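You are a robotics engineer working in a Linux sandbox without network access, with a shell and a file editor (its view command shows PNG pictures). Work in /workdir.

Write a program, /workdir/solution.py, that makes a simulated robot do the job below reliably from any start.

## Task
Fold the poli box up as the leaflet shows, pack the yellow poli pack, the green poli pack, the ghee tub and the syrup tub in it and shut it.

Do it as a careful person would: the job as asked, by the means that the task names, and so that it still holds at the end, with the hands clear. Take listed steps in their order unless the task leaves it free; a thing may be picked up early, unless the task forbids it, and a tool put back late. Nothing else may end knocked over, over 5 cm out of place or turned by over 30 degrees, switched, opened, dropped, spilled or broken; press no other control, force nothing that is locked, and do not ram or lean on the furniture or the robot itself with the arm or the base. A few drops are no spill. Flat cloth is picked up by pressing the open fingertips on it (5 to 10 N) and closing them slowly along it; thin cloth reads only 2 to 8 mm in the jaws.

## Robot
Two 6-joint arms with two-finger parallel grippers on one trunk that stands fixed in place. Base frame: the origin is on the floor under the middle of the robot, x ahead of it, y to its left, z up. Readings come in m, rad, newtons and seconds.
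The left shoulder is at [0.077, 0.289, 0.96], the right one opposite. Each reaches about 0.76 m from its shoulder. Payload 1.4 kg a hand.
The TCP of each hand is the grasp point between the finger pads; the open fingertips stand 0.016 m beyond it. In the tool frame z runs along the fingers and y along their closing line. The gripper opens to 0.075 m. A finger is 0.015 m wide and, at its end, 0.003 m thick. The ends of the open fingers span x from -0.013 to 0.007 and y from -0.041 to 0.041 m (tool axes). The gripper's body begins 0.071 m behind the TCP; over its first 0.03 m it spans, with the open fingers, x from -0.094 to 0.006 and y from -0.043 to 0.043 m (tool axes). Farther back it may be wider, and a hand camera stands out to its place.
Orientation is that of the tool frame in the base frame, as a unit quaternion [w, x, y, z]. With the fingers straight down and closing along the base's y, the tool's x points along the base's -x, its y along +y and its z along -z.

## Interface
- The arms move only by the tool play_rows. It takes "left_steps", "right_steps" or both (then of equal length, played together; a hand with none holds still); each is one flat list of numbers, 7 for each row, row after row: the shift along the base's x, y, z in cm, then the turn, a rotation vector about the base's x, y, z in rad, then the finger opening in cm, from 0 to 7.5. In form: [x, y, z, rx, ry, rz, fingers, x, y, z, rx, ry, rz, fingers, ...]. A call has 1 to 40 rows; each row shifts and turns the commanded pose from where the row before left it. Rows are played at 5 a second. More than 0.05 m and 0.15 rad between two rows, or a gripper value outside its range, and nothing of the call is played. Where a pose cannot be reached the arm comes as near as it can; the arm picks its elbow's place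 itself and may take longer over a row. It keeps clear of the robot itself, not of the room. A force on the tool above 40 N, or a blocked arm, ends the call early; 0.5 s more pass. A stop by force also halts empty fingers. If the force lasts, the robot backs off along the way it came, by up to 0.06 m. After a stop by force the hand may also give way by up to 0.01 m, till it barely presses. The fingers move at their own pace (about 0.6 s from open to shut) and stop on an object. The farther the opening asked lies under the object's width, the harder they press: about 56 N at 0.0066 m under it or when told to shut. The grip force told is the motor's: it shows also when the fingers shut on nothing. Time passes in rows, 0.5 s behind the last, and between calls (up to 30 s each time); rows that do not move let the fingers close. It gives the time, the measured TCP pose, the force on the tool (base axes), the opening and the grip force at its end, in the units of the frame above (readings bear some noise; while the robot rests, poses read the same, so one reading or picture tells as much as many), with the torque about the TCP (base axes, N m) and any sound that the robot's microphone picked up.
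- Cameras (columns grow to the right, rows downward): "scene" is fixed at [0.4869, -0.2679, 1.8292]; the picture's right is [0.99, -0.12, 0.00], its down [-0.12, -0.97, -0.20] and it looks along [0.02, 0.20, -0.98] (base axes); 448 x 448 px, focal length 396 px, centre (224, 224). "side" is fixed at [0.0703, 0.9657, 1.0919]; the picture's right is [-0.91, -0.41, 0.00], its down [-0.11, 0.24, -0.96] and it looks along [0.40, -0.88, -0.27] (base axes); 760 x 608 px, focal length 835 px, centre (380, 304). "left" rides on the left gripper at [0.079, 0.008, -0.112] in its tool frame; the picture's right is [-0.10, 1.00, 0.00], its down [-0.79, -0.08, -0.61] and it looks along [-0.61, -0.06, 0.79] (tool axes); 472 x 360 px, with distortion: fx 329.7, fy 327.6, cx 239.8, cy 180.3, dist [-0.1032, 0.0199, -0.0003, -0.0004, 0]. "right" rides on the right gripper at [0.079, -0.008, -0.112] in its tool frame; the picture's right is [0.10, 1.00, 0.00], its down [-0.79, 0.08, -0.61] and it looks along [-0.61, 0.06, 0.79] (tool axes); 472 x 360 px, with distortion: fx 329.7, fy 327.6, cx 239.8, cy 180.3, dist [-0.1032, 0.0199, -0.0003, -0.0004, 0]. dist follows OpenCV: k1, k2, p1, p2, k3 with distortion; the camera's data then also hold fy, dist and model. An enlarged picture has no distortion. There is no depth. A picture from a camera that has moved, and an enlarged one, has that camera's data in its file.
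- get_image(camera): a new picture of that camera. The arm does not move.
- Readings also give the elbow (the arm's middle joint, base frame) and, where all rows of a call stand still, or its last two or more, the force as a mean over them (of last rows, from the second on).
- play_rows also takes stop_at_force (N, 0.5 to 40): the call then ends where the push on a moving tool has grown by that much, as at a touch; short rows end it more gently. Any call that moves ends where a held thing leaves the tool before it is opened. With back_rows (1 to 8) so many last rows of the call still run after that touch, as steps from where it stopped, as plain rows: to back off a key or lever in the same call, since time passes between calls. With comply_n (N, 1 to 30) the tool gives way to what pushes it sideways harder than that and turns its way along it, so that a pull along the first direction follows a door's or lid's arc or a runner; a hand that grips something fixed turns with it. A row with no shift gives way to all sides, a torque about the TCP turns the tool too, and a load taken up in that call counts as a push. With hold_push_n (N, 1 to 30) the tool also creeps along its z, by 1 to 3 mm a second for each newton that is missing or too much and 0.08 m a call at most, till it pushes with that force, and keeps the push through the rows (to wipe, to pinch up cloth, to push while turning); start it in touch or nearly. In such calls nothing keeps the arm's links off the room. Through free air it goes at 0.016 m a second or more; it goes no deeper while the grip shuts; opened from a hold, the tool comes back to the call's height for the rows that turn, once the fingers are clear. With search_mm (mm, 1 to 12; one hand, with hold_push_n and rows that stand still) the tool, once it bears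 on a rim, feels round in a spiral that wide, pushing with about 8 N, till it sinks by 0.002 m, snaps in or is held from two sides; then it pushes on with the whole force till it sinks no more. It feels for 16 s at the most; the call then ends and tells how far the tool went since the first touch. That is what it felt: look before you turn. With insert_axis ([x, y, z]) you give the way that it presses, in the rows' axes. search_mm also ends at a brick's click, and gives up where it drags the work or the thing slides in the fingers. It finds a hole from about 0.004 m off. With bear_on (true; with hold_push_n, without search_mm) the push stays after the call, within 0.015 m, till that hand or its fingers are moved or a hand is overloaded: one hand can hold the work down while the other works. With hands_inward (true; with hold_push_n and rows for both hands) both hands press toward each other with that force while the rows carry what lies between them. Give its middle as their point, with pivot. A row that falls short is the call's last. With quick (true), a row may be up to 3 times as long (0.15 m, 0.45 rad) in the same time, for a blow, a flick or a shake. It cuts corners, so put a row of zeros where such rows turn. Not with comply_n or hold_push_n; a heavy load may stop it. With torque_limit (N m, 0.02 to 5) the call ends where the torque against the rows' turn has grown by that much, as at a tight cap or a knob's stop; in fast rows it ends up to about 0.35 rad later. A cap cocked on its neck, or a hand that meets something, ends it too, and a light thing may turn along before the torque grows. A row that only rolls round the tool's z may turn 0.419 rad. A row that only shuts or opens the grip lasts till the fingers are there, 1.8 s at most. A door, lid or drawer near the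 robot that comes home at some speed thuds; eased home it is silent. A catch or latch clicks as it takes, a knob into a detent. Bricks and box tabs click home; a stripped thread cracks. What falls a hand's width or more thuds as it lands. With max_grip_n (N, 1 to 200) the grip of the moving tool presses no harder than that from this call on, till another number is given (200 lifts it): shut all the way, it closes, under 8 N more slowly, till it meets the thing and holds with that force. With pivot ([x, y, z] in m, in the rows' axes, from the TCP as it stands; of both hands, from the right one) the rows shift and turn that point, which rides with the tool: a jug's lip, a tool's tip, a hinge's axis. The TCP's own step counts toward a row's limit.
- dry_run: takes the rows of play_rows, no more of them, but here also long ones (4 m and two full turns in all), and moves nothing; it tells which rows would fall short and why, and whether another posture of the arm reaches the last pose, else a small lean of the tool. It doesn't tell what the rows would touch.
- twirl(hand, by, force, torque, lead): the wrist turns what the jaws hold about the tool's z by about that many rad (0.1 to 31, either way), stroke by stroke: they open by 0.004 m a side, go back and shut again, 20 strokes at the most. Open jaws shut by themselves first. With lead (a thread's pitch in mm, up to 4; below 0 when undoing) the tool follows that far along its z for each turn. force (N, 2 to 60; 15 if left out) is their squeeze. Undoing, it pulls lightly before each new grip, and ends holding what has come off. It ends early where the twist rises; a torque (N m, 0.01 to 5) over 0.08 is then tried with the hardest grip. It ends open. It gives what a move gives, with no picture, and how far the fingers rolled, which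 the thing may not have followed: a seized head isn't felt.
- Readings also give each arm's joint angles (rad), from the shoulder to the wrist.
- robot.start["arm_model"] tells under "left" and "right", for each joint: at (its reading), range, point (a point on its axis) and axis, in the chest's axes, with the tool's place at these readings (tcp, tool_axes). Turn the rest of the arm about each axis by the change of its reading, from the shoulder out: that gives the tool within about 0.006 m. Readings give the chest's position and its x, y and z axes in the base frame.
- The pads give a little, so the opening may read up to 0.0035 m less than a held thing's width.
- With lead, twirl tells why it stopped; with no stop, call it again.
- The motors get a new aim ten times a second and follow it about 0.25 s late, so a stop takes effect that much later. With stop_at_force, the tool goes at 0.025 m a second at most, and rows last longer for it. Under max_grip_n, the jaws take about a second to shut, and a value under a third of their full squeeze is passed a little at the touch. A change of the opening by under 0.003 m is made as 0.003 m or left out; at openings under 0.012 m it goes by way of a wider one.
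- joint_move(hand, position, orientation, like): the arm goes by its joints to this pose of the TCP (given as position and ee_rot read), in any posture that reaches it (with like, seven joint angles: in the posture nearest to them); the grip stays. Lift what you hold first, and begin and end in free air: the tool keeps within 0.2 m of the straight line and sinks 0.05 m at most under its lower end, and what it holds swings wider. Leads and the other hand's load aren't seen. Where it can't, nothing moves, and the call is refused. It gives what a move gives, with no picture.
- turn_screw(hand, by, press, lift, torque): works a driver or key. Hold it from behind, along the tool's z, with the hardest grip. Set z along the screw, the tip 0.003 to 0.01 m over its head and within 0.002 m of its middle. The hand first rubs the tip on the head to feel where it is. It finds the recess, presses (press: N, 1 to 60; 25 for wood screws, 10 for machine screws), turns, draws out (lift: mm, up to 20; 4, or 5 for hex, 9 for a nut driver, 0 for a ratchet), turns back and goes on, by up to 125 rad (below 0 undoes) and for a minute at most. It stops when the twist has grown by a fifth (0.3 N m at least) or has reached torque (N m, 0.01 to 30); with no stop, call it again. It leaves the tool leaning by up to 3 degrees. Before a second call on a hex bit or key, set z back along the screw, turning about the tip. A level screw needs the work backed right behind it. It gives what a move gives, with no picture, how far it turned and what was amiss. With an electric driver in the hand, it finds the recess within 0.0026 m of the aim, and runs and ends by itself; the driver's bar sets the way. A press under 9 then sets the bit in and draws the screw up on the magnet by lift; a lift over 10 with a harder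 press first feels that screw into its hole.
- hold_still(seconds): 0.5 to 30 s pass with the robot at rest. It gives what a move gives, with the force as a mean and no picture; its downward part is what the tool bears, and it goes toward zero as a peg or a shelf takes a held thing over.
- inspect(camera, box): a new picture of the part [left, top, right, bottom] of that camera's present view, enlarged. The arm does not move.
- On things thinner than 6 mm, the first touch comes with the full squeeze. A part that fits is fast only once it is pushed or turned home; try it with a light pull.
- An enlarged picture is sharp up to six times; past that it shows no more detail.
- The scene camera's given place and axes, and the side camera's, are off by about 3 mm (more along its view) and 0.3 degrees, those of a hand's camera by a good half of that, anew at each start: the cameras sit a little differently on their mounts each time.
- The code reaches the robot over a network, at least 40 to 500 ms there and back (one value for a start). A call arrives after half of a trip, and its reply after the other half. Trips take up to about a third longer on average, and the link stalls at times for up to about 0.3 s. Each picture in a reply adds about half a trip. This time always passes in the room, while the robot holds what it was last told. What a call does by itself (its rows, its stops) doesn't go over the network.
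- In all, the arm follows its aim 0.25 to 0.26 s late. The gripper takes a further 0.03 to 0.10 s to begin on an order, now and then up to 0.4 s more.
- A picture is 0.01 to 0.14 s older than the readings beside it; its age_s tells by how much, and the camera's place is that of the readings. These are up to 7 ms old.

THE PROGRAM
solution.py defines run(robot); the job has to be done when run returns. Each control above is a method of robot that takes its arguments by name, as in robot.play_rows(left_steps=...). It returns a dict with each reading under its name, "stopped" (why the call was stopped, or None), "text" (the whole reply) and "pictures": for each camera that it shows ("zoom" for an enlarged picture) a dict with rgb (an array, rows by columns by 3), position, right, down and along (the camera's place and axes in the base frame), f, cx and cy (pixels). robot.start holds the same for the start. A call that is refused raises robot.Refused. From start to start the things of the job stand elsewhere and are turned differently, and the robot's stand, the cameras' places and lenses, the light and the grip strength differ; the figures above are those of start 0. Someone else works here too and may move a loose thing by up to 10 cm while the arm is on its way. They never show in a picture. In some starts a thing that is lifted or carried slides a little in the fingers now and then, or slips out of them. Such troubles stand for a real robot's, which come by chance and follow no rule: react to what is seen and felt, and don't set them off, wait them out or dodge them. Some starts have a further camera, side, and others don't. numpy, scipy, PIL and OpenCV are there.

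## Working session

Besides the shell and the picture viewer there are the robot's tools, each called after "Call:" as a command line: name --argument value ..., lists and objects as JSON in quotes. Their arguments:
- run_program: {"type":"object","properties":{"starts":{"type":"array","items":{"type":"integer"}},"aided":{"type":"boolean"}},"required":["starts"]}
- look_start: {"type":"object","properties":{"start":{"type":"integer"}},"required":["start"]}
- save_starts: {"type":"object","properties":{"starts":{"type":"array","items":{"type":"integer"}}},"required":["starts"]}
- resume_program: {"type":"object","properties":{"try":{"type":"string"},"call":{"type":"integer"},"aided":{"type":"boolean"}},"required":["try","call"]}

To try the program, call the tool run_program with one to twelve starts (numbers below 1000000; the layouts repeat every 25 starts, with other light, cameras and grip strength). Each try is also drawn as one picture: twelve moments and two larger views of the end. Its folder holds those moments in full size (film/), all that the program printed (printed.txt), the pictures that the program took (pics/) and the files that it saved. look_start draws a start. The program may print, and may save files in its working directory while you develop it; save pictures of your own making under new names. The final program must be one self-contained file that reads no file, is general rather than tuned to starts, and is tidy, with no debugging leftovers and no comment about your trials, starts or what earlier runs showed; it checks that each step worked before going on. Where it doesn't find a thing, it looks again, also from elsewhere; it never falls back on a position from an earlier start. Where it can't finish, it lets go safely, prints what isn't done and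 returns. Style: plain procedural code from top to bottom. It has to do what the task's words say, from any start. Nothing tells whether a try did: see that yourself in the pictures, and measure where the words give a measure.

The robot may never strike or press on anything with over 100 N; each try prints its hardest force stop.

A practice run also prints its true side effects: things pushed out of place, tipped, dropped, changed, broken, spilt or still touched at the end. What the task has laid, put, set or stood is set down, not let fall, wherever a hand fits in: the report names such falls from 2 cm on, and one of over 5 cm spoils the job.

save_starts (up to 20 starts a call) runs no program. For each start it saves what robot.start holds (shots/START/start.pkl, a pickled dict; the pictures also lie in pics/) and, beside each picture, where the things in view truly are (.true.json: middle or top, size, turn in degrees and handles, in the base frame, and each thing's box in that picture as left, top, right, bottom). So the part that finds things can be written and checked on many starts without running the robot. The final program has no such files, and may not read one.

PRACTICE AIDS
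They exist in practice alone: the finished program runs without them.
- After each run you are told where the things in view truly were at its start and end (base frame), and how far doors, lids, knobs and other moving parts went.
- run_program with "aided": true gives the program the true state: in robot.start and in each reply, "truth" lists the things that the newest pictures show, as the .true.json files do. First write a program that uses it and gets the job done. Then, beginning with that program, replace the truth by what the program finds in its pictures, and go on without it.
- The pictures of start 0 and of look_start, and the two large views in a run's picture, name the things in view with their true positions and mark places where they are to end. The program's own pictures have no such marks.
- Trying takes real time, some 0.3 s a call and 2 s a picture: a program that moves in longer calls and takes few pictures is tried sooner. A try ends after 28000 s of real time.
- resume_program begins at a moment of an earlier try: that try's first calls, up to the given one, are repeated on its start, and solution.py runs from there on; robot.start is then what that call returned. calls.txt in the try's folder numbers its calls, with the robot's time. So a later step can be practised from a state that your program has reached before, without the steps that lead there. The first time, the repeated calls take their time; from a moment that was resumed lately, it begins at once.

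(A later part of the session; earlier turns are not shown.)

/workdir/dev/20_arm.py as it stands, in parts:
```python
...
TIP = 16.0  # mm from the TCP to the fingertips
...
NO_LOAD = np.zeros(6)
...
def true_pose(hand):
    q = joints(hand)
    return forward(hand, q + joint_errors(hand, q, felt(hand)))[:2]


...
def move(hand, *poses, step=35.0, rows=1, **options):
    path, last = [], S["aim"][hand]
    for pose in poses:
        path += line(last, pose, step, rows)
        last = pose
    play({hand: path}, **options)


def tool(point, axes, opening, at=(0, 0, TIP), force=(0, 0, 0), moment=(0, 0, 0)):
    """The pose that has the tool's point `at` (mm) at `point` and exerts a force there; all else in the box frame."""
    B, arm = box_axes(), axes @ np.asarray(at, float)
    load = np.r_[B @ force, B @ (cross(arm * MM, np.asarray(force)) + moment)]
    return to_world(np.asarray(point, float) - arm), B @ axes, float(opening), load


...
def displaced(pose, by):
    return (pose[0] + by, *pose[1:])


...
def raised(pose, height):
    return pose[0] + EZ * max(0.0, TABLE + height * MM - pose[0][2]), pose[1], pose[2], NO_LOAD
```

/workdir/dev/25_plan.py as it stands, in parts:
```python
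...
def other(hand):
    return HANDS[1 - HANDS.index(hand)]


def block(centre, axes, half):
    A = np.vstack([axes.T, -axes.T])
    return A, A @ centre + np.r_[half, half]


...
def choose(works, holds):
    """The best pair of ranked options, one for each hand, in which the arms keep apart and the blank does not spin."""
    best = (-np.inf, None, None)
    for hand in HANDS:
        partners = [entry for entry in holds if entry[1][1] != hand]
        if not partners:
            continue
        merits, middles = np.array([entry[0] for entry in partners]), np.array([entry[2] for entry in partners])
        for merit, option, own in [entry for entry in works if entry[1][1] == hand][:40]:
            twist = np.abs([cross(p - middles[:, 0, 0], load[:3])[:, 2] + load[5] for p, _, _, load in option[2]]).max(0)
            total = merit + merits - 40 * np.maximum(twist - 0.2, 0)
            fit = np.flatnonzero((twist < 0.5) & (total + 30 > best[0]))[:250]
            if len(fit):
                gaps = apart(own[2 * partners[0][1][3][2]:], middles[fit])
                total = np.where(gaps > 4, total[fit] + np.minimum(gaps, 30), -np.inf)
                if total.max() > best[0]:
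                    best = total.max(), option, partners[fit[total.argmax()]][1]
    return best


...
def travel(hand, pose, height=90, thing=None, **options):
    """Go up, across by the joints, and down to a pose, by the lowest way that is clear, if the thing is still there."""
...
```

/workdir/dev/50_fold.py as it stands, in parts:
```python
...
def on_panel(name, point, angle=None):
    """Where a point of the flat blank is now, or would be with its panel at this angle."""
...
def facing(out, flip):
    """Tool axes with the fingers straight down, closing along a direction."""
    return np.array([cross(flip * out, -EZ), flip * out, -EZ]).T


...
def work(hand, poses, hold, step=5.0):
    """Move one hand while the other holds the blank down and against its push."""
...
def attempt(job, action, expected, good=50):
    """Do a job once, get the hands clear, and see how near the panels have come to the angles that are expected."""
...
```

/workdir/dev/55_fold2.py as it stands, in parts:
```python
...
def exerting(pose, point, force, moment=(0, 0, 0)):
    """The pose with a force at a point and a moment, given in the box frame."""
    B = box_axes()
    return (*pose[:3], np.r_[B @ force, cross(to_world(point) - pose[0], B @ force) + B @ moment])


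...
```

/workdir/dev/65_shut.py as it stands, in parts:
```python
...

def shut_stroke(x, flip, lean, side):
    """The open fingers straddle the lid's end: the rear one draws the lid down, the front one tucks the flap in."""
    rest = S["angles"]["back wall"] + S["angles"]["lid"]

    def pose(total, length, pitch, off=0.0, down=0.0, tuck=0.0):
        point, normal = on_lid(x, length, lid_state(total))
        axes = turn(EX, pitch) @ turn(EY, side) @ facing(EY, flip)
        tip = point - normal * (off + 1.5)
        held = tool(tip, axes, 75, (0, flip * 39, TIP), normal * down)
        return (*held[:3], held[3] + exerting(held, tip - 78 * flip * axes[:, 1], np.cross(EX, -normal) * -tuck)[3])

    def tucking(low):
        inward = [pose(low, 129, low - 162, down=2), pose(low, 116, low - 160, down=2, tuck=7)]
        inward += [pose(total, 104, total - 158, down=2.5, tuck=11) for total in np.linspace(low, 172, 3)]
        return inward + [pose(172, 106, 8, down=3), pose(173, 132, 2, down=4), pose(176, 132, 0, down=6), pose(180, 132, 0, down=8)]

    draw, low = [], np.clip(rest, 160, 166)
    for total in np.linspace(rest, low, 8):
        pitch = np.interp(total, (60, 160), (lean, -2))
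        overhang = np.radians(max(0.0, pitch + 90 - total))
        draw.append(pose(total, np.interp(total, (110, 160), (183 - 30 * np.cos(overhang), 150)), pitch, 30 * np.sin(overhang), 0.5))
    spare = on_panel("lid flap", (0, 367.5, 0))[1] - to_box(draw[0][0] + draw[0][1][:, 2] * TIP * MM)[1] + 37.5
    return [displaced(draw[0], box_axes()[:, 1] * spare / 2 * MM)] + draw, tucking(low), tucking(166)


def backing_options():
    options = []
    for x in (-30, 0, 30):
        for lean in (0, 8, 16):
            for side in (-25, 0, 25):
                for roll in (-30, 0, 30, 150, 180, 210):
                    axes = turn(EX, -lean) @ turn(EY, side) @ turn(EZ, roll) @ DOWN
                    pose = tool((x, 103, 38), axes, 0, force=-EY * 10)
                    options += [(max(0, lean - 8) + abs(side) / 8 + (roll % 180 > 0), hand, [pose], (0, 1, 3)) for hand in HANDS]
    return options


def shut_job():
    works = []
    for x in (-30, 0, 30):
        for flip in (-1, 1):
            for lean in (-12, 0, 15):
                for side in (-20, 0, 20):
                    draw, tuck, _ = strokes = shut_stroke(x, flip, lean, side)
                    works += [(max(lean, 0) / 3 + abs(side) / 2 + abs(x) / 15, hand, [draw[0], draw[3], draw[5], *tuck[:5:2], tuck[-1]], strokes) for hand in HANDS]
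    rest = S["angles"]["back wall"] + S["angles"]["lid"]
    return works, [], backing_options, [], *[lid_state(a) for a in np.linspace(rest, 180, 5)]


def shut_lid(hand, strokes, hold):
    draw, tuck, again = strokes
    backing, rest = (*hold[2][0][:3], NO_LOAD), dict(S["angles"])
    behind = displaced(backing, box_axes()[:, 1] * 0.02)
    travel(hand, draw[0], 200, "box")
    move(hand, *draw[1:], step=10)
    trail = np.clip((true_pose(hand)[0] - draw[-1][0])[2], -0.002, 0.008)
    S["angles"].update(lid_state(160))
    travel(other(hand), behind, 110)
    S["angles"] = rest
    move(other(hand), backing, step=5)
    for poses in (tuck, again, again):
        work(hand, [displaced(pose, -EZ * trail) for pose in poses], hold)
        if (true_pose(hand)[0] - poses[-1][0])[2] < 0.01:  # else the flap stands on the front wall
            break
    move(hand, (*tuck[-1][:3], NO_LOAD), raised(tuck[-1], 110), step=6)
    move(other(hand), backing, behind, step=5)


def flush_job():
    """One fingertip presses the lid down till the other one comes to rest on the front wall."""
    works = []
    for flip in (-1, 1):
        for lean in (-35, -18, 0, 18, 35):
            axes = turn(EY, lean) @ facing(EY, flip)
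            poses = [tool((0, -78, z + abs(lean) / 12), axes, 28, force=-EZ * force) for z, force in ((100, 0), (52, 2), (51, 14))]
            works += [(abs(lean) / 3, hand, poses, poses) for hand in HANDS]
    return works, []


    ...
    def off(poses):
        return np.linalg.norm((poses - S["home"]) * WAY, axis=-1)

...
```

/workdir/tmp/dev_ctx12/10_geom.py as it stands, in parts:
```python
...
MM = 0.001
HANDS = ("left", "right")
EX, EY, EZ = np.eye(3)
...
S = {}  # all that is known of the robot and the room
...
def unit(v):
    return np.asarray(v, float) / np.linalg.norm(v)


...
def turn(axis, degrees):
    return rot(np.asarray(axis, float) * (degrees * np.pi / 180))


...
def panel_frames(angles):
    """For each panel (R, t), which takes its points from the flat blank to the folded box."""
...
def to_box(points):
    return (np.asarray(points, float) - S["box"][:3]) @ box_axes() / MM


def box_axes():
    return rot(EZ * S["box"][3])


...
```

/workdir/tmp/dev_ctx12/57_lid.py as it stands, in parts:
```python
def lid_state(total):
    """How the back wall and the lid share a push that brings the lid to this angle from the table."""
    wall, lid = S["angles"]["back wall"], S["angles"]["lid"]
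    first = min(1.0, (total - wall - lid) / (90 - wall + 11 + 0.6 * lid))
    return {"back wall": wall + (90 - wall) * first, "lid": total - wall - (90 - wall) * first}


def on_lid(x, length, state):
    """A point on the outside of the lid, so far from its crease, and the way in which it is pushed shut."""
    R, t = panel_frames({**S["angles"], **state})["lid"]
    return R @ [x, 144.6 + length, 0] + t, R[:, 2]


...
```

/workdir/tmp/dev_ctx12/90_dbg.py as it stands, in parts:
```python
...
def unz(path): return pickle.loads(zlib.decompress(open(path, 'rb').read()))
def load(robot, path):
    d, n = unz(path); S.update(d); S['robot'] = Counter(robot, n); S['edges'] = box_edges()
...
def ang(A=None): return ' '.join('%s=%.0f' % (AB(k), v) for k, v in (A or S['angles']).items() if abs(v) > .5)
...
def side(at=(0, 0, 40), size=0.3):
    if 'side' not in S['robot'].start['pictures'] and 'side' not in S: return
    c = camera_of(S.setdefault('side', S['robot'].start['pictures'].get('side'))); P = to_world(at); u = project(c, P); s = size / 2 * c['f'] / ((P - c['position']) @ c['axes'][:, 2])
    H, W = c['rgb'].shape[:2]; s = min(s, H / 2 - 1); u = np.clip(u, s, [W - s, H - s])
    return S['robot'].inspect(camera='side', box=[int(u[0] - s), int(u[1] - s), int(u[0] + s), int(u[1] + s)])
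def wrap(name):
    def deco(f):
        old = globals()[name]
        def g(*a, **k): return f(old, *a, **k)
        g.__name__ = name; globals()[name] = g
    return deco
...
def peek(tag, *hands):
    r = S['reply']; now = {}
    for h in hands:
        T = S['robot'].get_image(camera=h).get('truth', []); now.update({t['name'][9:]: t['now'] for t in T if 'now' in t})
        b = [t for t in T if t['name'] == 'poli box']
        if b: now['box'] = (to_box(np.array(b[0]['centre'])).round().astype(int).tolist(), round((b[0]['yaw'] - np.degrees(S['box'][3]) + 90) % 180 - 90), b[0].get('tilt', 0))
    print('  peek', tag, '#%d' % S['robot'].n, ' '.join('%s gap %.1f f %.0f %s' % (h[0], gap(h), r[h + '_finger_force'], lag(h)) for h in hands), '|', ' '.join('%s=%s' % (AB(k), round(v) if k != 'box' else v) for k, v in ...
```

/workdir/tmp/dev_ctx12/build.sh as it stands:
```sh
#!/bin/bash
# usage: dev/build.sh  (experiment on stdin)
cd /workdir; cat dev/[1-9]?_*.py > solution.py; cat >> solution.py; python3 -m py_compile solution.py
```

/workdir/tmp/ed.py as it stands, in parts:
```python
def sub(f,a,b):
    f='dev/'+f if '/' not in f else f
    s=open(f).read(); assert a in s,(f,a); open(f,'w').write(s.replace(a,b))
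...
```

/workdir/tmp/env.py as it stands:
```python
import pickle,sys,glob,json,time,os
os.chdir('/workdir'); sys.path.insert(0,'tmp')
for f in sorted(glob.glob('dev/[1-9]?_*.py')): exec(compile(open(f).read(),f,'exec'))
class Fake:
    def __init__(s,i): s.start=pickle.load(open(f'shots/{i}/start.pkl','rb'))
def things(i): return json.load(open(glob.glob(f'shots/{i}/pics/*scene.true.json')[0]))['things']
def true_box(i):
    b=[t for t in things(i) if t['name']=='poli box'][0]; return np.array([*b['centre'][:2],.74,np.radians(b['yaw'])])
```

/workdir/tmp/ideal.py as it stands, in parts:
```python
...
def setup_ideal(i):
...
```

View /workdir/tmp/a.png

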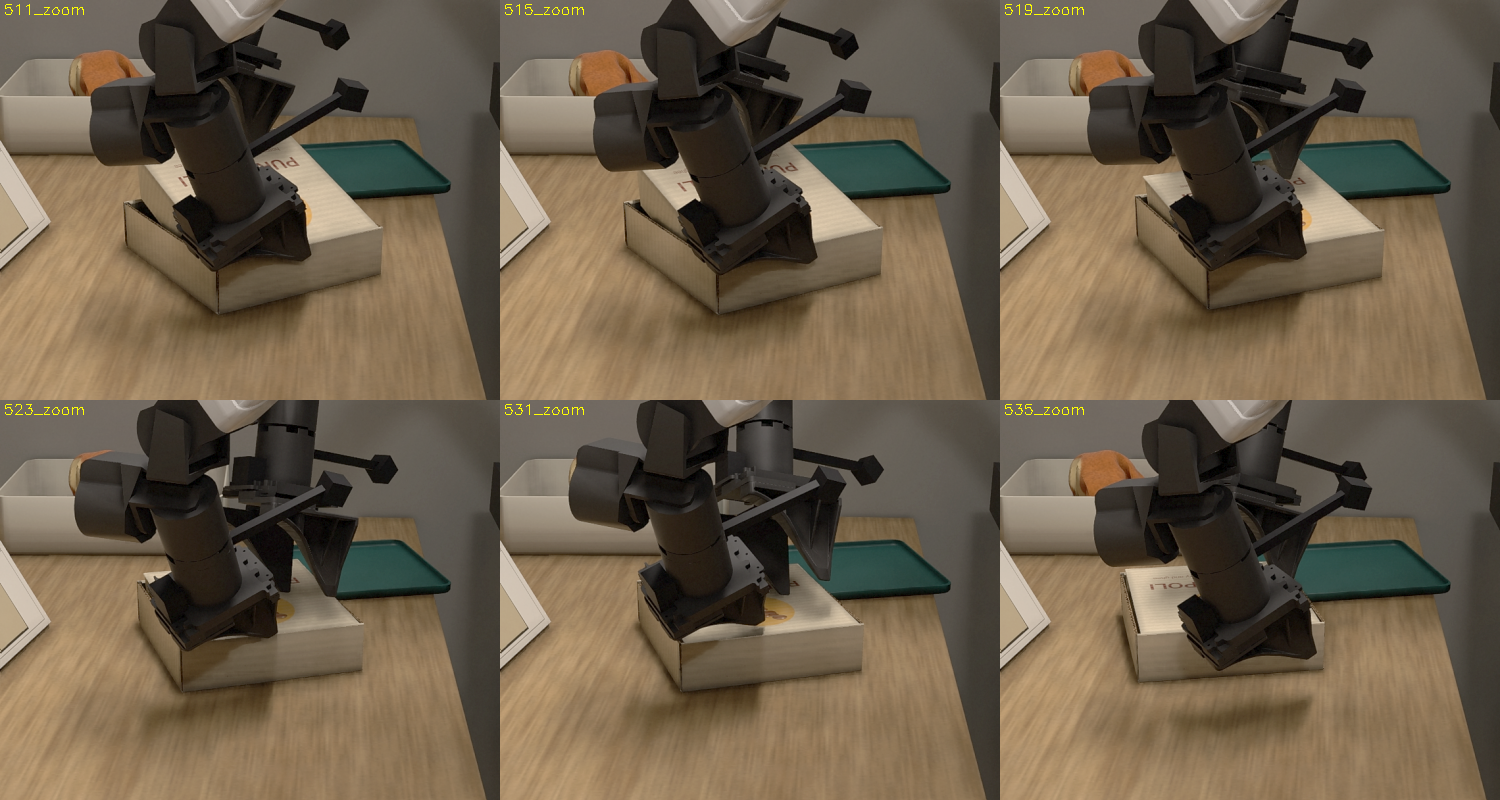

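```bash
cd /workdir; grep 'peek\|ready' runs/088_start23/log.txt | sed 's/ [LR][FB]E=[0-9]*//g; s/ \(WT\|IW\|FW\)=[0-9]*//g' | cut -c1-230 | head -8; cat > tmp/t48.py <<'E'
exec(open('/workdir/tmp/ideal.py').read().split("if __name__")[0])
setup_ideal(1); d,_=unz('runs/090_start101/state_434.pkz'); S.update(d); print(ang())
draw,tuck,again=shut_stroke(0,1,0,0)
for p,tot in zip([draw[-1]]+tuck,(160,160,160,160,166,172,172,173,176,180)):
    f=[to_box(p[0]+p[1]@np.array([0,s*37.5,16])*MM)[1:] for s in (1,-1)]
    st=lid_state(tot); out=[]
    for lf in (46,51,70,90):
        R,t=panel_frames({**S['angles'],**st,'lid flap':lf})['lid flap']; out.append((R@[0,367.5,0]+t)[1:].round())
    print(tot,'rear',f[0].round(),'front',f[1].round(),'crease',(R@[0,327.6,0]+t)[1:].round(),'tips',*out)
E
OMP_NUM_THREADS=1 python3 tmp/t48.py
```

```text
  ready [332, 162, 178] merit 47 l c0 [0, 76, 195] t0 r32 r c12 [0, 103, 38] t29 r63 cpu 7
  peek 2 #556 l gap 74.9 f 0 lag [ 0 -1  2] F [ 2 10 -8] r gap 0.0 f 37 lag [ 3 -1  0] F [ -4 -12   0] | BW=89 LF=111 L=74 RLW=93 LLW=88 B=([-2, -1, 1], -1, 0)
  peek 4 #561 l gap 74.9 f 0 lag [-1  1  4] F [ 2 10 -6] r gap 0.0 f 37 lag [ 3 -1  0] F [ 2 -9  0] | BW=87 LF=112 L=87 RLW=93 LLW=88 B=([-2, -1, 1], -1, 0)
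  peek 5 #565 l gap 74.9 f 0 lag [-1  3  9] F [ 2  0 -9] r gap 0.0 f 36 lag [1 2 1] F [3 2 0] | BW=87 LF=109 L=83 RLW=93 LLW=88 B=([-2, -2, 1], -1, 0)
  peek 6 #569 l gap 74.9 f 0 lag [-2 -3  3] F [ 2  1 -6] r gap 0.0 f 37 lag [1 3 0] F [3 2 0] | BW=88 LF=91 L=87 LLW=88 RLW=93 B=([-3, -3, 1], -1, 0)
  peek 8 #574 l gap 74.9 f 0 lag [-2 -4  2] F [ 0  0 -9] r gap 0.0 f 37 lag [ 2  1 -2] F [-2 -2  1] | BW=88 LF=85 L=95 LLW=88 RLW=93 B=([-3, -3, 1], -1, 0)
  ready [332, 165, 178] merit 70 l c0 [0, -78, 52] t0 r8 None cpu 0
LS=89 RS=89 LFE=90 RFE=90 LBE=89 RBE=89 FW=90 WT=90 IW=90 BW=33 L=10 LLW=92 RLW=91 LF=46
160 rear [-45. 104.] front [-120.  106.] crease [-77. 113.] tips [-112.   96.] [-110.   93.] [-102.   83.] [-91.  75.]
160 rear [-25.  97.] front [-100.   99.] crease [-77. 113.] tips [-112.   96.] [-110.   93.] [-102.   83.] [-91.  75.]
160 rear [-13.  92.] front [-88.  92.] crease [-77. 113.] tips [-112.   96.] [-110.   93.] [-102.   83.] [-91.  75.]
160 rear [-2. 88.] front [-77.  85.] crease [-77. 113.] tips [-112.   96.] [-110.   93.] [-102.   83.] [-91.  75.]
166 rear [-5. 77.] front [-79.  67.] crease [-83.  94.] tips [-116.   74.] [-114.   71.] [-105.   62.] [-92.  56.]
172 rear [-8. 67.] front [-80.  49.] crease [-86.  75.] tips [-117.   52.] [-115.   49.] [-105.   41.] [-92.  36.]
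172 rear [-10.  67.] front [-84.  57.] crease [-86.  75.] tips [-117.   52.] [-115.   49.] [-105.   41.] [-92.  36.]
173 rear [-36.  69.] front [-111.   66.] crease [-87.  72.] tips [-117.   48.] [-115.   45.] [-105.   37.] [-91.  32.]
176 rear [-36.  62.] front [-111.   62.] crease [-88.  62.] tips [-117.   37.] [-114.   34.] [-104.   27.] [-90.  23.]
180 rear [-37.  53.] front [-112.   53.] crease [-88.  50.] tips [-115.   22.] [-113.   20.] [-102.   13.] [-88.  10.]
```

```bash
cd /workdir
python3 - <<'E'
exec(open('/workdir/tmp/ed.py').read())
f='dev/65_shut.py'
block(f,'def shut_stroke','def backing_options','''def shut_stroke(x, flip, lean, side):
    """The open fingers straddle the lid's end: the rear one draws the lid down, the front one tucks the flap in."""
    rest = S["angles"]["back wall"] + S["angles"]["lid"]

    def pose(total, length, pitch, down, tuck=0.0, off=0.0):
        point, normal = on_lid(x, length, lid_state(total))
        axes = turn(EX, pitch) @ turn(EY, side) @ facing(EY, flip)
        tip = point - normal * (off + 1.5)
        held, front = tool(tip, axes, 75, (0, flip * 39, TIP), normal * down), tip - 78 * flip * axes[:, 1]
        return (*held[:3], held[3] + exerting(held, front, tuck * unit(on_lid(x, 0, lid_state(total))[0] - front))[3])

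    draw, low = [], np.clip(rest, 160, 166)
    for total in np.linspace(rest, low, 8):
        pitch = np.interp(total, (60, 160), (lean, 10))
        overhang = np.radians(max(0.0, pitch + 90 - total))
        draw.append(pose(total, np.interp(total, (110, 160), (183 - 30 * np.cos(overhang), 150)), pitch, 0.5, 0, 30 * np.sin(overhang)))
    spare = on_panel("lid flap", (0, 367.5, 0))[1] - to_box(draw[0][0] + draw[0][1][:, 2] * TIP * MM)[1] + 37.5
    tuck = [(low, 150, 10, 1.5), (low, 140, 12, 2, 1.5), (low, 130, 14, 2, 4), (low, 118, 15, 2, 6.5), (low, 106, 14, 2, 8.5),
            (167, 104, 14, 2.5, 9), (172, 104, 14, 2.5, 9), (172, 106, 8, 3), (173, 132, 2, 4), (176, 132, 0, 6), (180, 132, 0, 8)]
    return [displaced(draw[0], box_axes()[:, 1] * spare / 2 * MM)] + draw, [pose(*step) for step in tuck]


''')
sub(f,'''                    draw, tuck, _ = strokes = shut_stroke(x, flip, lean, side)
                    works += [(max(lean, 0) / 3 + abs(side) / 2 + abs(x) / 15, hand, [draw[0], draw[3], draw[5], *tuck[:5:2], tuck[-1]], strokes) for hand in HANDS]
''','''                    draw, tuck = strokes = shut_stroke(x, flip, lean, side)
                    keys = [draw[0], draw[3], draw[5], tuck[0], tuck[4], tuck[6], tuck[-1]]
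                    works += [(max(lean, 0) / 3 + abs(side) / 2 + abs(x) / 15, hand, keys, strokes) for hand in HANDS]
''')
sub(f,'''    for x in (-30, 0, 30):
        for lean in (0, 8, 16):''','''    for x in (-30, -15, 0, 15, 30):
        for lean in (0, 8, 16):''')
block(f,'def shut_lid','def flush_job','''def tuck_flap(hand, tuck, hold):
    """Go through the tuck step by step, and each time make up for what the hands are off. Tells whether the lid has gone down."""
    backing, fix = hold[2][0], dict.fromkeys(HANDS, np.zeros(3))
    for k, pose in enumerate(tuck):
        work(hand, [displaced(pose, fix[hand])], (*hold[:2], [displaced(backing, fix[hold[1]])], hold[3]))
        for each, goal in ((hand, pose), (hold[1], backing)):
            fix[each] = np.clip(fix[each] + 0.7 * (goal[0] - true_pose(each)[0]), -0.02, 0.02) if k < 6 else fix[each] / 2
    return (true_pose(hand)[0] - tuck[-1][0])[2] < 0.01


def shut_lid(hand, strokes, hold):
    draw, tuck = strokes
    backing, rest = (*hold[2][0][:3], NO_LOAD), dict(S["angles"])
    behind = displaced(backing, box_axes()[:, 1] * 0.02)
    travel(hand, draw[0], 200, "box")
    move(hand, *draw[1:], step=10)
    S["angles"].update(lid_state(160))
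    travel(other(hand), behind, 110)
    S["angles"] = rest
    move(other(hand), backing, step=5)
    for _ in range(3):
        if tuck_flap(hand, tuck, hold):
            break
    move(hand, (*tuck[-1][:3], NO_LOAD), raised(tuck[-1], 110), step=6)
    move(other(hand), backing, behind, step=5)


''')
sub('dev/25_plan.py','''            total = merit + merits - 40 * np.maximum(twist - 0.2, 0)
''','''            total = merit + merits - 40 * np.maximum(twist - 0.2 * (press > 0), 0)
''')
sub('dev/25_plan.py','''        merits, middles = np.array([entry[0] for entry in partners]), np.array([entry[2] for entry in partners])
''','''        merits, middles = np.array([entry[0] for entry in partners]), np.array([entry[2] for entry in partners])
        press, _, late = partners[0][1][3]
''')
sub('dev/25_plan.py','own[2 * partners[0][1][3][2]:]','own[2 * late:]')
E
cat > tmp/x3.py <<'E'
def sidecam(run):
    import glob, json
    g = sorted(glob.glob(f'/workdir/runs/{run}/pics/*side.json'))
    if g: S['side'] = dict(json.load(open(g[0])), rgb=np.zeros((608, 760, 3)))
@wrap('work')
def _(f, hand, *a): f(hand, *a); peek('', hand, other(hand))
def run(robot):
    sys.stdout = open('log.txt', 'w', buffering=1)
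    load(robot, '/workdir/runs/090_start101/state_434.pkz'); sidecam('090_start101')
    try: attempt(shut_job, shut_lid, {"back wall": 88.0, "lid": 93.0, "lid flap": 87.0}, 44)
    except Exception: traceback.print_exc(file=sys.stdout)
E
cat > tmp/P <<'E'
#!/bin/bash
grep -v 'hardest press\|work lag' $1 | sed 's/ [LR][FB]E=[0-9]*//g; s/ \(WT\|IW\|FW\|LS\|RS\|LLW\|RLW\)=[0-9]*//g; s/gap [0-9.]* f [0-9]* //g; s/  */ /g' | cut -c1-200
E
chmod +x tmp/P; dev/build.sh < tmp/x3.py
```

```text
(no output)
```

Call:
resume_program --try "090_start101" --call 434 --aided true

```text
start 101: the program ran to its end; ended at 1739 s after 121 calls; force stops 0; side effects: poli tray was pushed out of place; picture: runs/093_start101/film.png
truly, at the start (base frame, m): poli box middle [0.407, 0.157, 0.741], turned 7.0 degrees; poli pack middle [0.328, -0.183, 0.757], turned 98.0 degrees; poli box inside top [0.407, 0.159, 0.743], turned 7.0 degrees; poli pack middle [0.407, -0.172, 0.757], turned 98.0 degrees; ghee tub middle [0.498, -0.205, 0.759], turned 98.0 degrees; syrup tub middle [0.485, -0.116, 0.759], turned 98.0 degrees; order tray middle [0.412, -0.171, 0.746], turned 98.0 degrees; poli box left side middle [0.292, 0.143, 0.741], turned to 0.0 degrees (shut 90.0, open 0.0); poli box left front ear middle [0.308, 0.021, 0.741], turned to -0.0 degrees (shut 90.0, open 0.0); poli box left back ear middle [0.277, 0.262, 0.741], turned to 0.0 degrees (shut 90.0, open 0.0); poli box inner wall middle [0.429, -0.016, 0.741], turned to 0.0 degrees (shut 90.0, open 0.0); poli box front wall middle [0.422, 0.038, 0.741], turned to -0.0 degrees (shut 90.0, open 0.0); poli box wall top middle [0.426, 0.01, 0.741], turned to -0.0 degrees (shut 90.0, open 0.0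); poli box back wall middle [0.392, 0.277, 0.741], turned to -0.0 degrees (shut 90.0, open 0.0); poli box right side middle [0.522, 0.172, 0.741], turned to 0.0 degrees (shut 90.0, open 0.0); poli box right front ear middle [0.537, 0.05, 0.741], turned to -0.0 degrees (shut 90.0, open 0.0)
truly, at the end (base frame, m): poli box middle [0.529, -0.07, 0.741], turned 44.0 degrees; poli pack middle [0.483, -0.098, 0.756], turned 136.0 degrees; poli box inside top [0.528, -0.069, 0.743], turned 44.0 degrees; poli pack middle [0.523, -0.059, 0.756], turned 134.0 degrees; ghee tub middle [0.533, 0.0, 0.758], turned 133.0 degrees; syrup tub middle [0.586, -0.056, 0.758], turned 133.0 degrees
truly, parts that move: poli box left side turns from 90 (shut) to 0 (open) degrees: 0 at the start, 0 to 89.6 on the way, 89.5 at the end; poli box left front ear turns from 90 (shut) to 0 (open) degrees: -0 at the start, -0 to -0 on the way, -0 at the end; poli box left back ear turns from 90 (shut) to 0 (open) degrees: 0 at the start, 0 to 90.1 on the way, 90.1 at the end; poli box inner wall turns from 90 (shut) to 0 (open) degrees: 0 at the start, 0 to 89.7 on the way, 89.7 at the end; poli box front wall turns from 90 (shut) to 0 (open) degrees: -0 at the start, -0 to 89.4 on the way, 89.4 at the end; poli box wall top turns from 90 (shut) to 0 (open) degrees: -0 at the start, -0 to 89.6 on the way, 89.4 at the end; poli box back wall turns from 90 (shut) to 0 (open) degrees: -0 at the start, -0 to 90.5 on the way, 46.6 at the end; poli box right side turns from 90 (shut) to 0 (open) degrees: 0 at the start, 0 to 89.4 on the way, 89.3 at the end
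```

```bash
cd /workdir; tmp/P runs/093_start101/log.txt
```

```text
shut_lid BW=88 L=93 LF=87
 slide box [451, -16, 35] -> [471, -16, 45]
 see box #444 q0.96 d[2, 2, -1] err[-1, 0, 1] 
 ready [473, -13, 45] merit 41 r c10 [0, 129, 189] t20 r4 l c4 [15, 103, 38] t26 r87 cpu 6
 peek #454 r lag [ 0 -2 -4] F [-2 1 -1] l lag [1 1 1] F [-4 5 0] | LF=46 BW=90 L=73 B=([1, -1, 1], -1, 0)
 peek #457 r lag [-3 -4 -7] F [3 0 0] l lag [ 1 0 -2] F [-2 1 1] | LF=48 BW=90 L=74 B=([1, -1, 1], -1, 0)
 peek #460 r lag [-3 -9 -4] F [ 1 5 -2] l lag [ 0 2 -3] F [ 0 -4 1] | LF=56 BW=88 L=75 B=([0, 0, 1], 0, 0)
 peek #463 r lag [-3 -3 4] F [ 5 5 -3] l lag [-1 5 -4] F [-1 -4 1] | BW=89 LF=122 L=68 B=([3, -6, 1], -1, 0)
 peek #466 r lag [-7 18 4] F [ 5 4 -3] l lag [ 5 -11 0] F [-4 -1 1] | L=68 BW=84 LF=137 B=([1, -19, 1], -4, 0)
 peek #469 r lag [-10 34 9] F [ 3 4 -5] l lag [ 10 -21 3] F [-2 -4 2] | L=71 BW=85 LF=138 B=([2, -18, 1], -4, 0)
 peek #472 r lag [-10 46 17] F [ 4 3 -6] l lag [ 15 -30 5] F [-2 -3 2] | L=74 BW=85 LF=138 B=([2, -18, 1], -4, 0)
 peek #475 r lag [-11 36 20] F [ 5 -3 -9] l lag [2 0 2] F [-3 2 -1] | L=67 BW=86 LF=138 B=([-1, -20, 2], -6, 0)
 peek #478 r lag [-11 52 16] F [ -1 -1 -10] l lag [0 1 2] F [-1 1 -1] | L=60 BW=90 LF=138 B=([-2, -21, 2], -6, 0)
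 peek #481 r lag [-12 51 24] F [ -3 0 -15] l lag [0 1 2] F [-2 2 -1] | L=60 BW=89 LF=138 B=([-3, -22, 2], -7, 0)
 peek #484 r lag [-11 55 30] F [ -4 1 -20] l lag [ 2 -3 2] F [-4 5 0] | L=66 BW=84 LF=138 B=([-4, -23, 1], -7, 0)
 peek #487 r lag [-4 11 -3] F [ 1 -1 -1] l lag [1 1 1] F [-3 3 0] | L=55 LF=130 BW=90 B=([1, -63, 1], -3, 0)
 peek #490 r lag [-6 11 -3] F [ 3 -1 -1] l lag [ 3 -6 2] F [-2 2 0] | L=60 LF=130 BW=87 B=([1, -63, 1], -3, 0)
 peek #493 r lag [-7 15 -3] F [ 4 -1 -1] l lag [ 8 -20 7] F [-1 -1 0] | L=65 LF=130 BW=83 B=([2, -57, 1], -2, 0)
 peek #496 r lag [-7 35 -4] F [ 3 -1 -1] l lag [ 11 -35 13] F [-1 -1 0] | L=68 BW=84 LF=128 B=([2, -26, 1], 0, 0)
 peek #499 r lag [-7 40 -3] F [ 3 1 -1] l lag [ 12 -40 16] F [ 1 -4 0] | L=69 BW=84 LF=129 B=([0, -21, 1], -1, 0)
 peek #502 r lag [-4 44 7] F [-3 4 -4] l lag [ 12 -42 18] F [ 1 -4 -1] | L=70 BW=84 LF=130 B=([0, -21, 1], -1, 0)
 peek #505 r lag [-5 49 12] F [ 6 0 -4] l lag [ 12 -45 20] F [-1 -2 -1] | L=74 BW=85 LF=138 B=([0, -21, 1], -1, 0)
 peek #508 r lag [-7 35 19] F [ 3 -2 -8] l lag [1 0 1] F [-3 4 0] | L=64 BW=89 LF=138 B=([0, -21, 1], -1, 0)
 peek #511 r lag [-6 52 17] F [ 3 -4 -9] l lag [0 2 1] F [-2 2 -1] | L=60 BW=90 LF=138 B=([0, -21, 1], -1, 0)
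 peek #514 r lag [-6 51 25] F [ 7 -5 -13] l lag [1 2 2] F [-2 1 -1] | L=58 BW=90 LF=138 B=([0, -21, 1], -1, 0)
 peek #517 r lag [-5 52 33] F [ 8 -4 -18] l lag [1 0 1] F [-1 1 -1] | L=61 BW=88 LF=138 B=([0, -21, 1], -1, 0)
 peek #520 r lag [-3 9 -3] F [ 8 -5 1] l lag [-1 2 1] F [-1 2 -1] | L=56 LF=130 BW=90 B=([3, -64, 1], 1, 0)
 peek #523 r lag [-4 10 -3] F [ 5 -3 0] l lag [ 2 -5 3] F [-3 4 -1] | L=61 LF=130 BW=86 B=([3, -64, 1], 1, 0)
 peek #526 r lag [-5 12 -3] F [ 0 2 -2] l lag [ 7 -20 5] F [-3 2 1] | L=65 LF=129 BW=83 B=([3, -57, 1], 1, 0)
 peek #529 r lag [-8 32 -4] F [ 1 1 -1] l lag [ 13 -36 13] F [-5 3 0] | L=68 BW=84 LF=129 B=([2, -27, 1], 1, 0)
 peek #532 r lag [-9 36 -3] F [ 3 2 -1] l lag [ 14 -42 18] F [-2 0 0] | L=68 BW=84 LF=128 B=([2, -24, 1], 1, 0)
 peek #535 r lag [-6 41 7] F [ 6 1 -3] l lag [ 13 -44 19] F [-2 -1 -1] | L=70 BW=84 LF=130 B=([1, -23, 1], 1, 0)
 peek #538 r lag [-5 47 12] F [ 5 1 -4] l lag [ 14 -46 22] F [-1 -1 -1] | L=74 BW=85 LF=138 B=([1, -22, 1], 0, 0)
 peek #541 r lag [-7 33 19] F [-1 0 -9] l lag [ 1 -2 2] F [-3 4 -1] | L=65 BW=88 LF=138 B=([1, -22, 1], 0, 0)
 peek #544 r lag [-6 51 16] F [ 4 -4 -9] l lag [1 1 3] F [-1 0 -1] | L=60 BW=90 LF=138 B=([1, -22, 1], 0, 0)
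 peek #547 r lag [-7 50 24] F [ 7 -4 -13] l lag [1 1 2] F [-1 1 -1] | L=58 BW=90 LF=138 B=([0, -23, 1], 0, 0)
 peek #550 r lag [-6 48 33] F [ -1 0 -20] l lag [ 1 -1 2] F [-4 5 -1] | L=59 BW=90 LF=138 B=([0, -23, 1], 0, 0)
 see box #555 q0.64 d[15, -17, -1] err[-42, 40, 0] BW=53 L=51 LF=66
@555 done t=1739 real=146
```

```bash
cd /workdir; wc -l dev/*.py; cat dev/65_shut.py; cat tmp/x3.py
```

```text
   150 dev/10_geom.py
   225 dev/20_arm.py
   239 dev/25_plan.py
   135 dev/30_see.py
   150 dev/40_cal.py
   232 dev/42_room.py
   307 dev/44_track.py
   275 dev/45_slide.py
   121 dev/50_fold.py
    94 dev/52_pry.py
   160 dev/55_fold2.py
    95 dev/57_lid.py
   148 dev/60_pack.py
   120 dev/65_shut.py
    53 dev/70_run.py
   113 dev/90_dbg.py
    41 dev/base0.py
    20 dev/kin.py
     2 dev/outline.py
  2680 total


# ---------------------------------------------------------------- shutting

def shut_stroke(x, flip, lean, side):
    """The open fingers straddle the lid's end: the rear one draws the lid down, the front one tucks the flap in."""
    rest = S["angles"]["back wall"] + S["angles"]["lid"]

    def pose(total, length, pitch, down, tuck=0.0, off=0.0):
        point, normal = on_lid(x, length, lid_state(total))
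        axes = turn(EX, pitch) @ turn(EY, side) @ facing(EY, flip)
        tip = point - normal * (off + 1.5)
        held, front = tool(tip, axes, 75, (0, flip * 39, TIP), normal * down), tip - 78 * flip * axes[:, 1]
        return (*held[:3], held[3] + exerting(held, front, tuck * unit(on_lid(x, 0, lid_state(total))[0] - front))[3])

    draw, low = [], np.clip(rest, 160, 166)
    for total in np.linspace(rest, low, 8):
        pitch = np.interp(total, (60, 160), (lean, 10))
        overhang = np.radians(max(0.0, pitch + 90 - total))
        draw.append(pose(total, np.interp(total, (110, 160), (183 - 30 * np.cos(overhang), 150)), pitch, 0.5, 0, 30 * np.sin(overhang)))
    spare = on_panel("lid flap", (0, 367.5, 0))[1] - to_box(draw[0][0] + draw[0][1][:, 2] * TIP * MM)[1] + 37.5
    tuck = [(low, 150, 10, 1.5), (low, 140, 12, 2, 1.5), (low, 130, 14, 2, 4), (low, 118, 15, 2, 6.5), (low, 106, 14, 2, 8.5),
            (167, 104, 14, 2.5, 9), (172, 104, 14, 2.5, 9), (172, 106, 8, 3), (173, 132, 2, 4), (176, 132, 0, 6), (180, 132, 0, 8)]
    return [displaced(draw[0], box_axes()[:, 1] * spare / 2 * MM)] + draw, [pose(*step) for step in tuck]


def backing_options():
    options = []
    for x in (-30, -15, 0, 15, 30):
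        for lean in (0, 8, 16):
            for side in (-25, 0, 25):
                for roll in (-30, 0, 30, 150, 180, 210):
                    axes = turn(EX, -lean) @ turn(EY, side) @ turn(EZ, roll) @ DOWN
                    pose = tool((x, 103, 38), axes, 0, force=-EY * 10)
                    options += [(max(0, lean - 8) + abs(side) / 8 + (roll % 180 > 0), hand, [pose], (0, 1, 3)) for hand in HANDS]
    return options


def shut_job():
    works = []
    for x in (-30, 0, 30):
        for flip in (-1, 1):
            for lean in (-12, 0, 15):
                for side in (-20, 0, 20):
                    draw, tuck = strokes = shut_stroke(x, flip, lean, side)
                    keys = [draw[0], draw[3], draw[5], tuck[0], tuck[4], tuck[6], tuck[-1]]
                    works += [(max(lean, 0) / 3 + abs(side) / 2 + abs(x) / 15, hand, keys, strokes) for hand in HANDS]
    rest = S["angles"]["back wall"] + S["angles"]["lid"]
    return works, [], backing_options, [], *[lid_state(a) for a in np.linspace(rest, 180, 5)]


def tuck_flap(hand, tuck, hold):
    """Go through the tuck step by step, and each time make up for what the hands are off. Tells whether the lid has gone down."""
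    backing, fix = hold[2][0], dict.fromkeys(HANDS, np.zeros(3))
    for k, pose in enumerate(tuck):
        work(hand, [displaced(pose, fix[hand])], (*hold[:2], [displaced(backing, fix[hold[1]])], hold[3]))
        for each, goal in ((hand, pose), (hold[1], backing)):
            fix[each] = np.clip(fix[each] + 0.7 * (goal[0] - true_pose(each)[0]), -0.02, 0.02) if k < 6 else fix[each] / 2
    return (true_pose(hand)[0] - tuck[-1][0])[2] < 0.01


def shut_lid(hand, strokes, hold):
    draw, tuck = strokes
    backing, rest = (*hold[2][0][:3], NO_LOAD), dict(S["angles"])
    behind = displaced(backing, box_axes()[:, 1] * 0.02)
    travel(hand, draw[0], 200, "box")
    move(hand, *draw[1:], step=10)
    S["angles"].update(lid_state(160))
    travel(other(hand), behind, 110)
    S["angles"] = rest
    move(other(hand), backing, step=5)
    for _ in range(3):
        if tuck_flap(hand, tuck, hold):
            break
    move(hand, (*tuck[-1][:3], NO_LOAD), raised(tuck[-1], 110), step=6)
    move(other(hand), backing, behind, step=5)


def flush_job():
    """One fingertip presses the lid down till the other one comes to rest on the front wall."""
    works = []
    for flip in (-1, 1):
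        for lean in (-35, -18, 0, 18, 35):
            axes = turn(EY, lean) @ facing(EY, flip)
            poses = [tool((0, -78, z + abs(lean) / 12), axes, 28, force=-EZ * force) for z, force in ((100, 0), (52, 2), (51, 14))]
            works += [(abs(lean) / 3, hand, poses, poses) for hand in HANDS]
    return works, []


def shut_box():
    for _ in range(6):
        ajar = 180 - S["angles"]["back wall"] - S["angles"]["lid"]
        if ajar < 3:
            return
        attempt(*((flush_job, press_down) if ajar < 8 else (shut_job, shut_lid)), {"back wall": 88.0, "lid": 93.0, "lid flap": 87.0}, 44)
    raise Trouble("the lid does not stay shut")


def tray_home():
    """Put the tray back where it stood; if the box is in the way, slide that off first."""
    def off(poses):
        return np.linalg.norm((poses - S["home"]) * WAY, axis=-1)

    for _ in range(4):
        if off(S["tray"]) < 0.018:
            return
        try:
            trays, _, route = ways("tray")
            if off(trays).min() > 0.025:
                boxes, lengths, route = ways("box")
                lane = distances(fill([footprint(S["tray"] + (S["home"] - S["tray"]) * s, TRAY) for s in np.linspace(0, 1, 9)]))
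                room = np.minimum(lane[cells(placed(shape_of("box"), boxes))].min(1), 25)
                slide("box", best_route(boxes, room - 30 * lengths, route))
            else:
                slide("tray", route(S["home"]))
        except Setback as reason:
            recover(reason)
            look_at("box")
    if off(S["tray"]) > 0.04:
        raise Trouble("the tray is not back in its place")
def sidecam(run):
    import glob, json
    g = sorted(glob.glob(f'/workdir/runs/{run}/pics/*side.json'))
    if g: S['side'] = dict(json.load(open(g[0])), rgb=np.zeros((608, 760, 3)))
@wrap('work')
def _(f, hand, *a): f(hand, *a); peek('', hand, other(hand))
def run(robot):
    sys.stdout = open('log.txt', 'w', buffering=1)
    load(robot, '/workdir/runs/090_start101/state_434.pkz'); sidecam('090_start101')
    try: attempt(shut_job, shut_lid, {"back wall": 88.0, "lid": 93.0, "lid flap": 87.0}, 44)
    except Exception: traceback.print_exc(file=sys.stdout)
```

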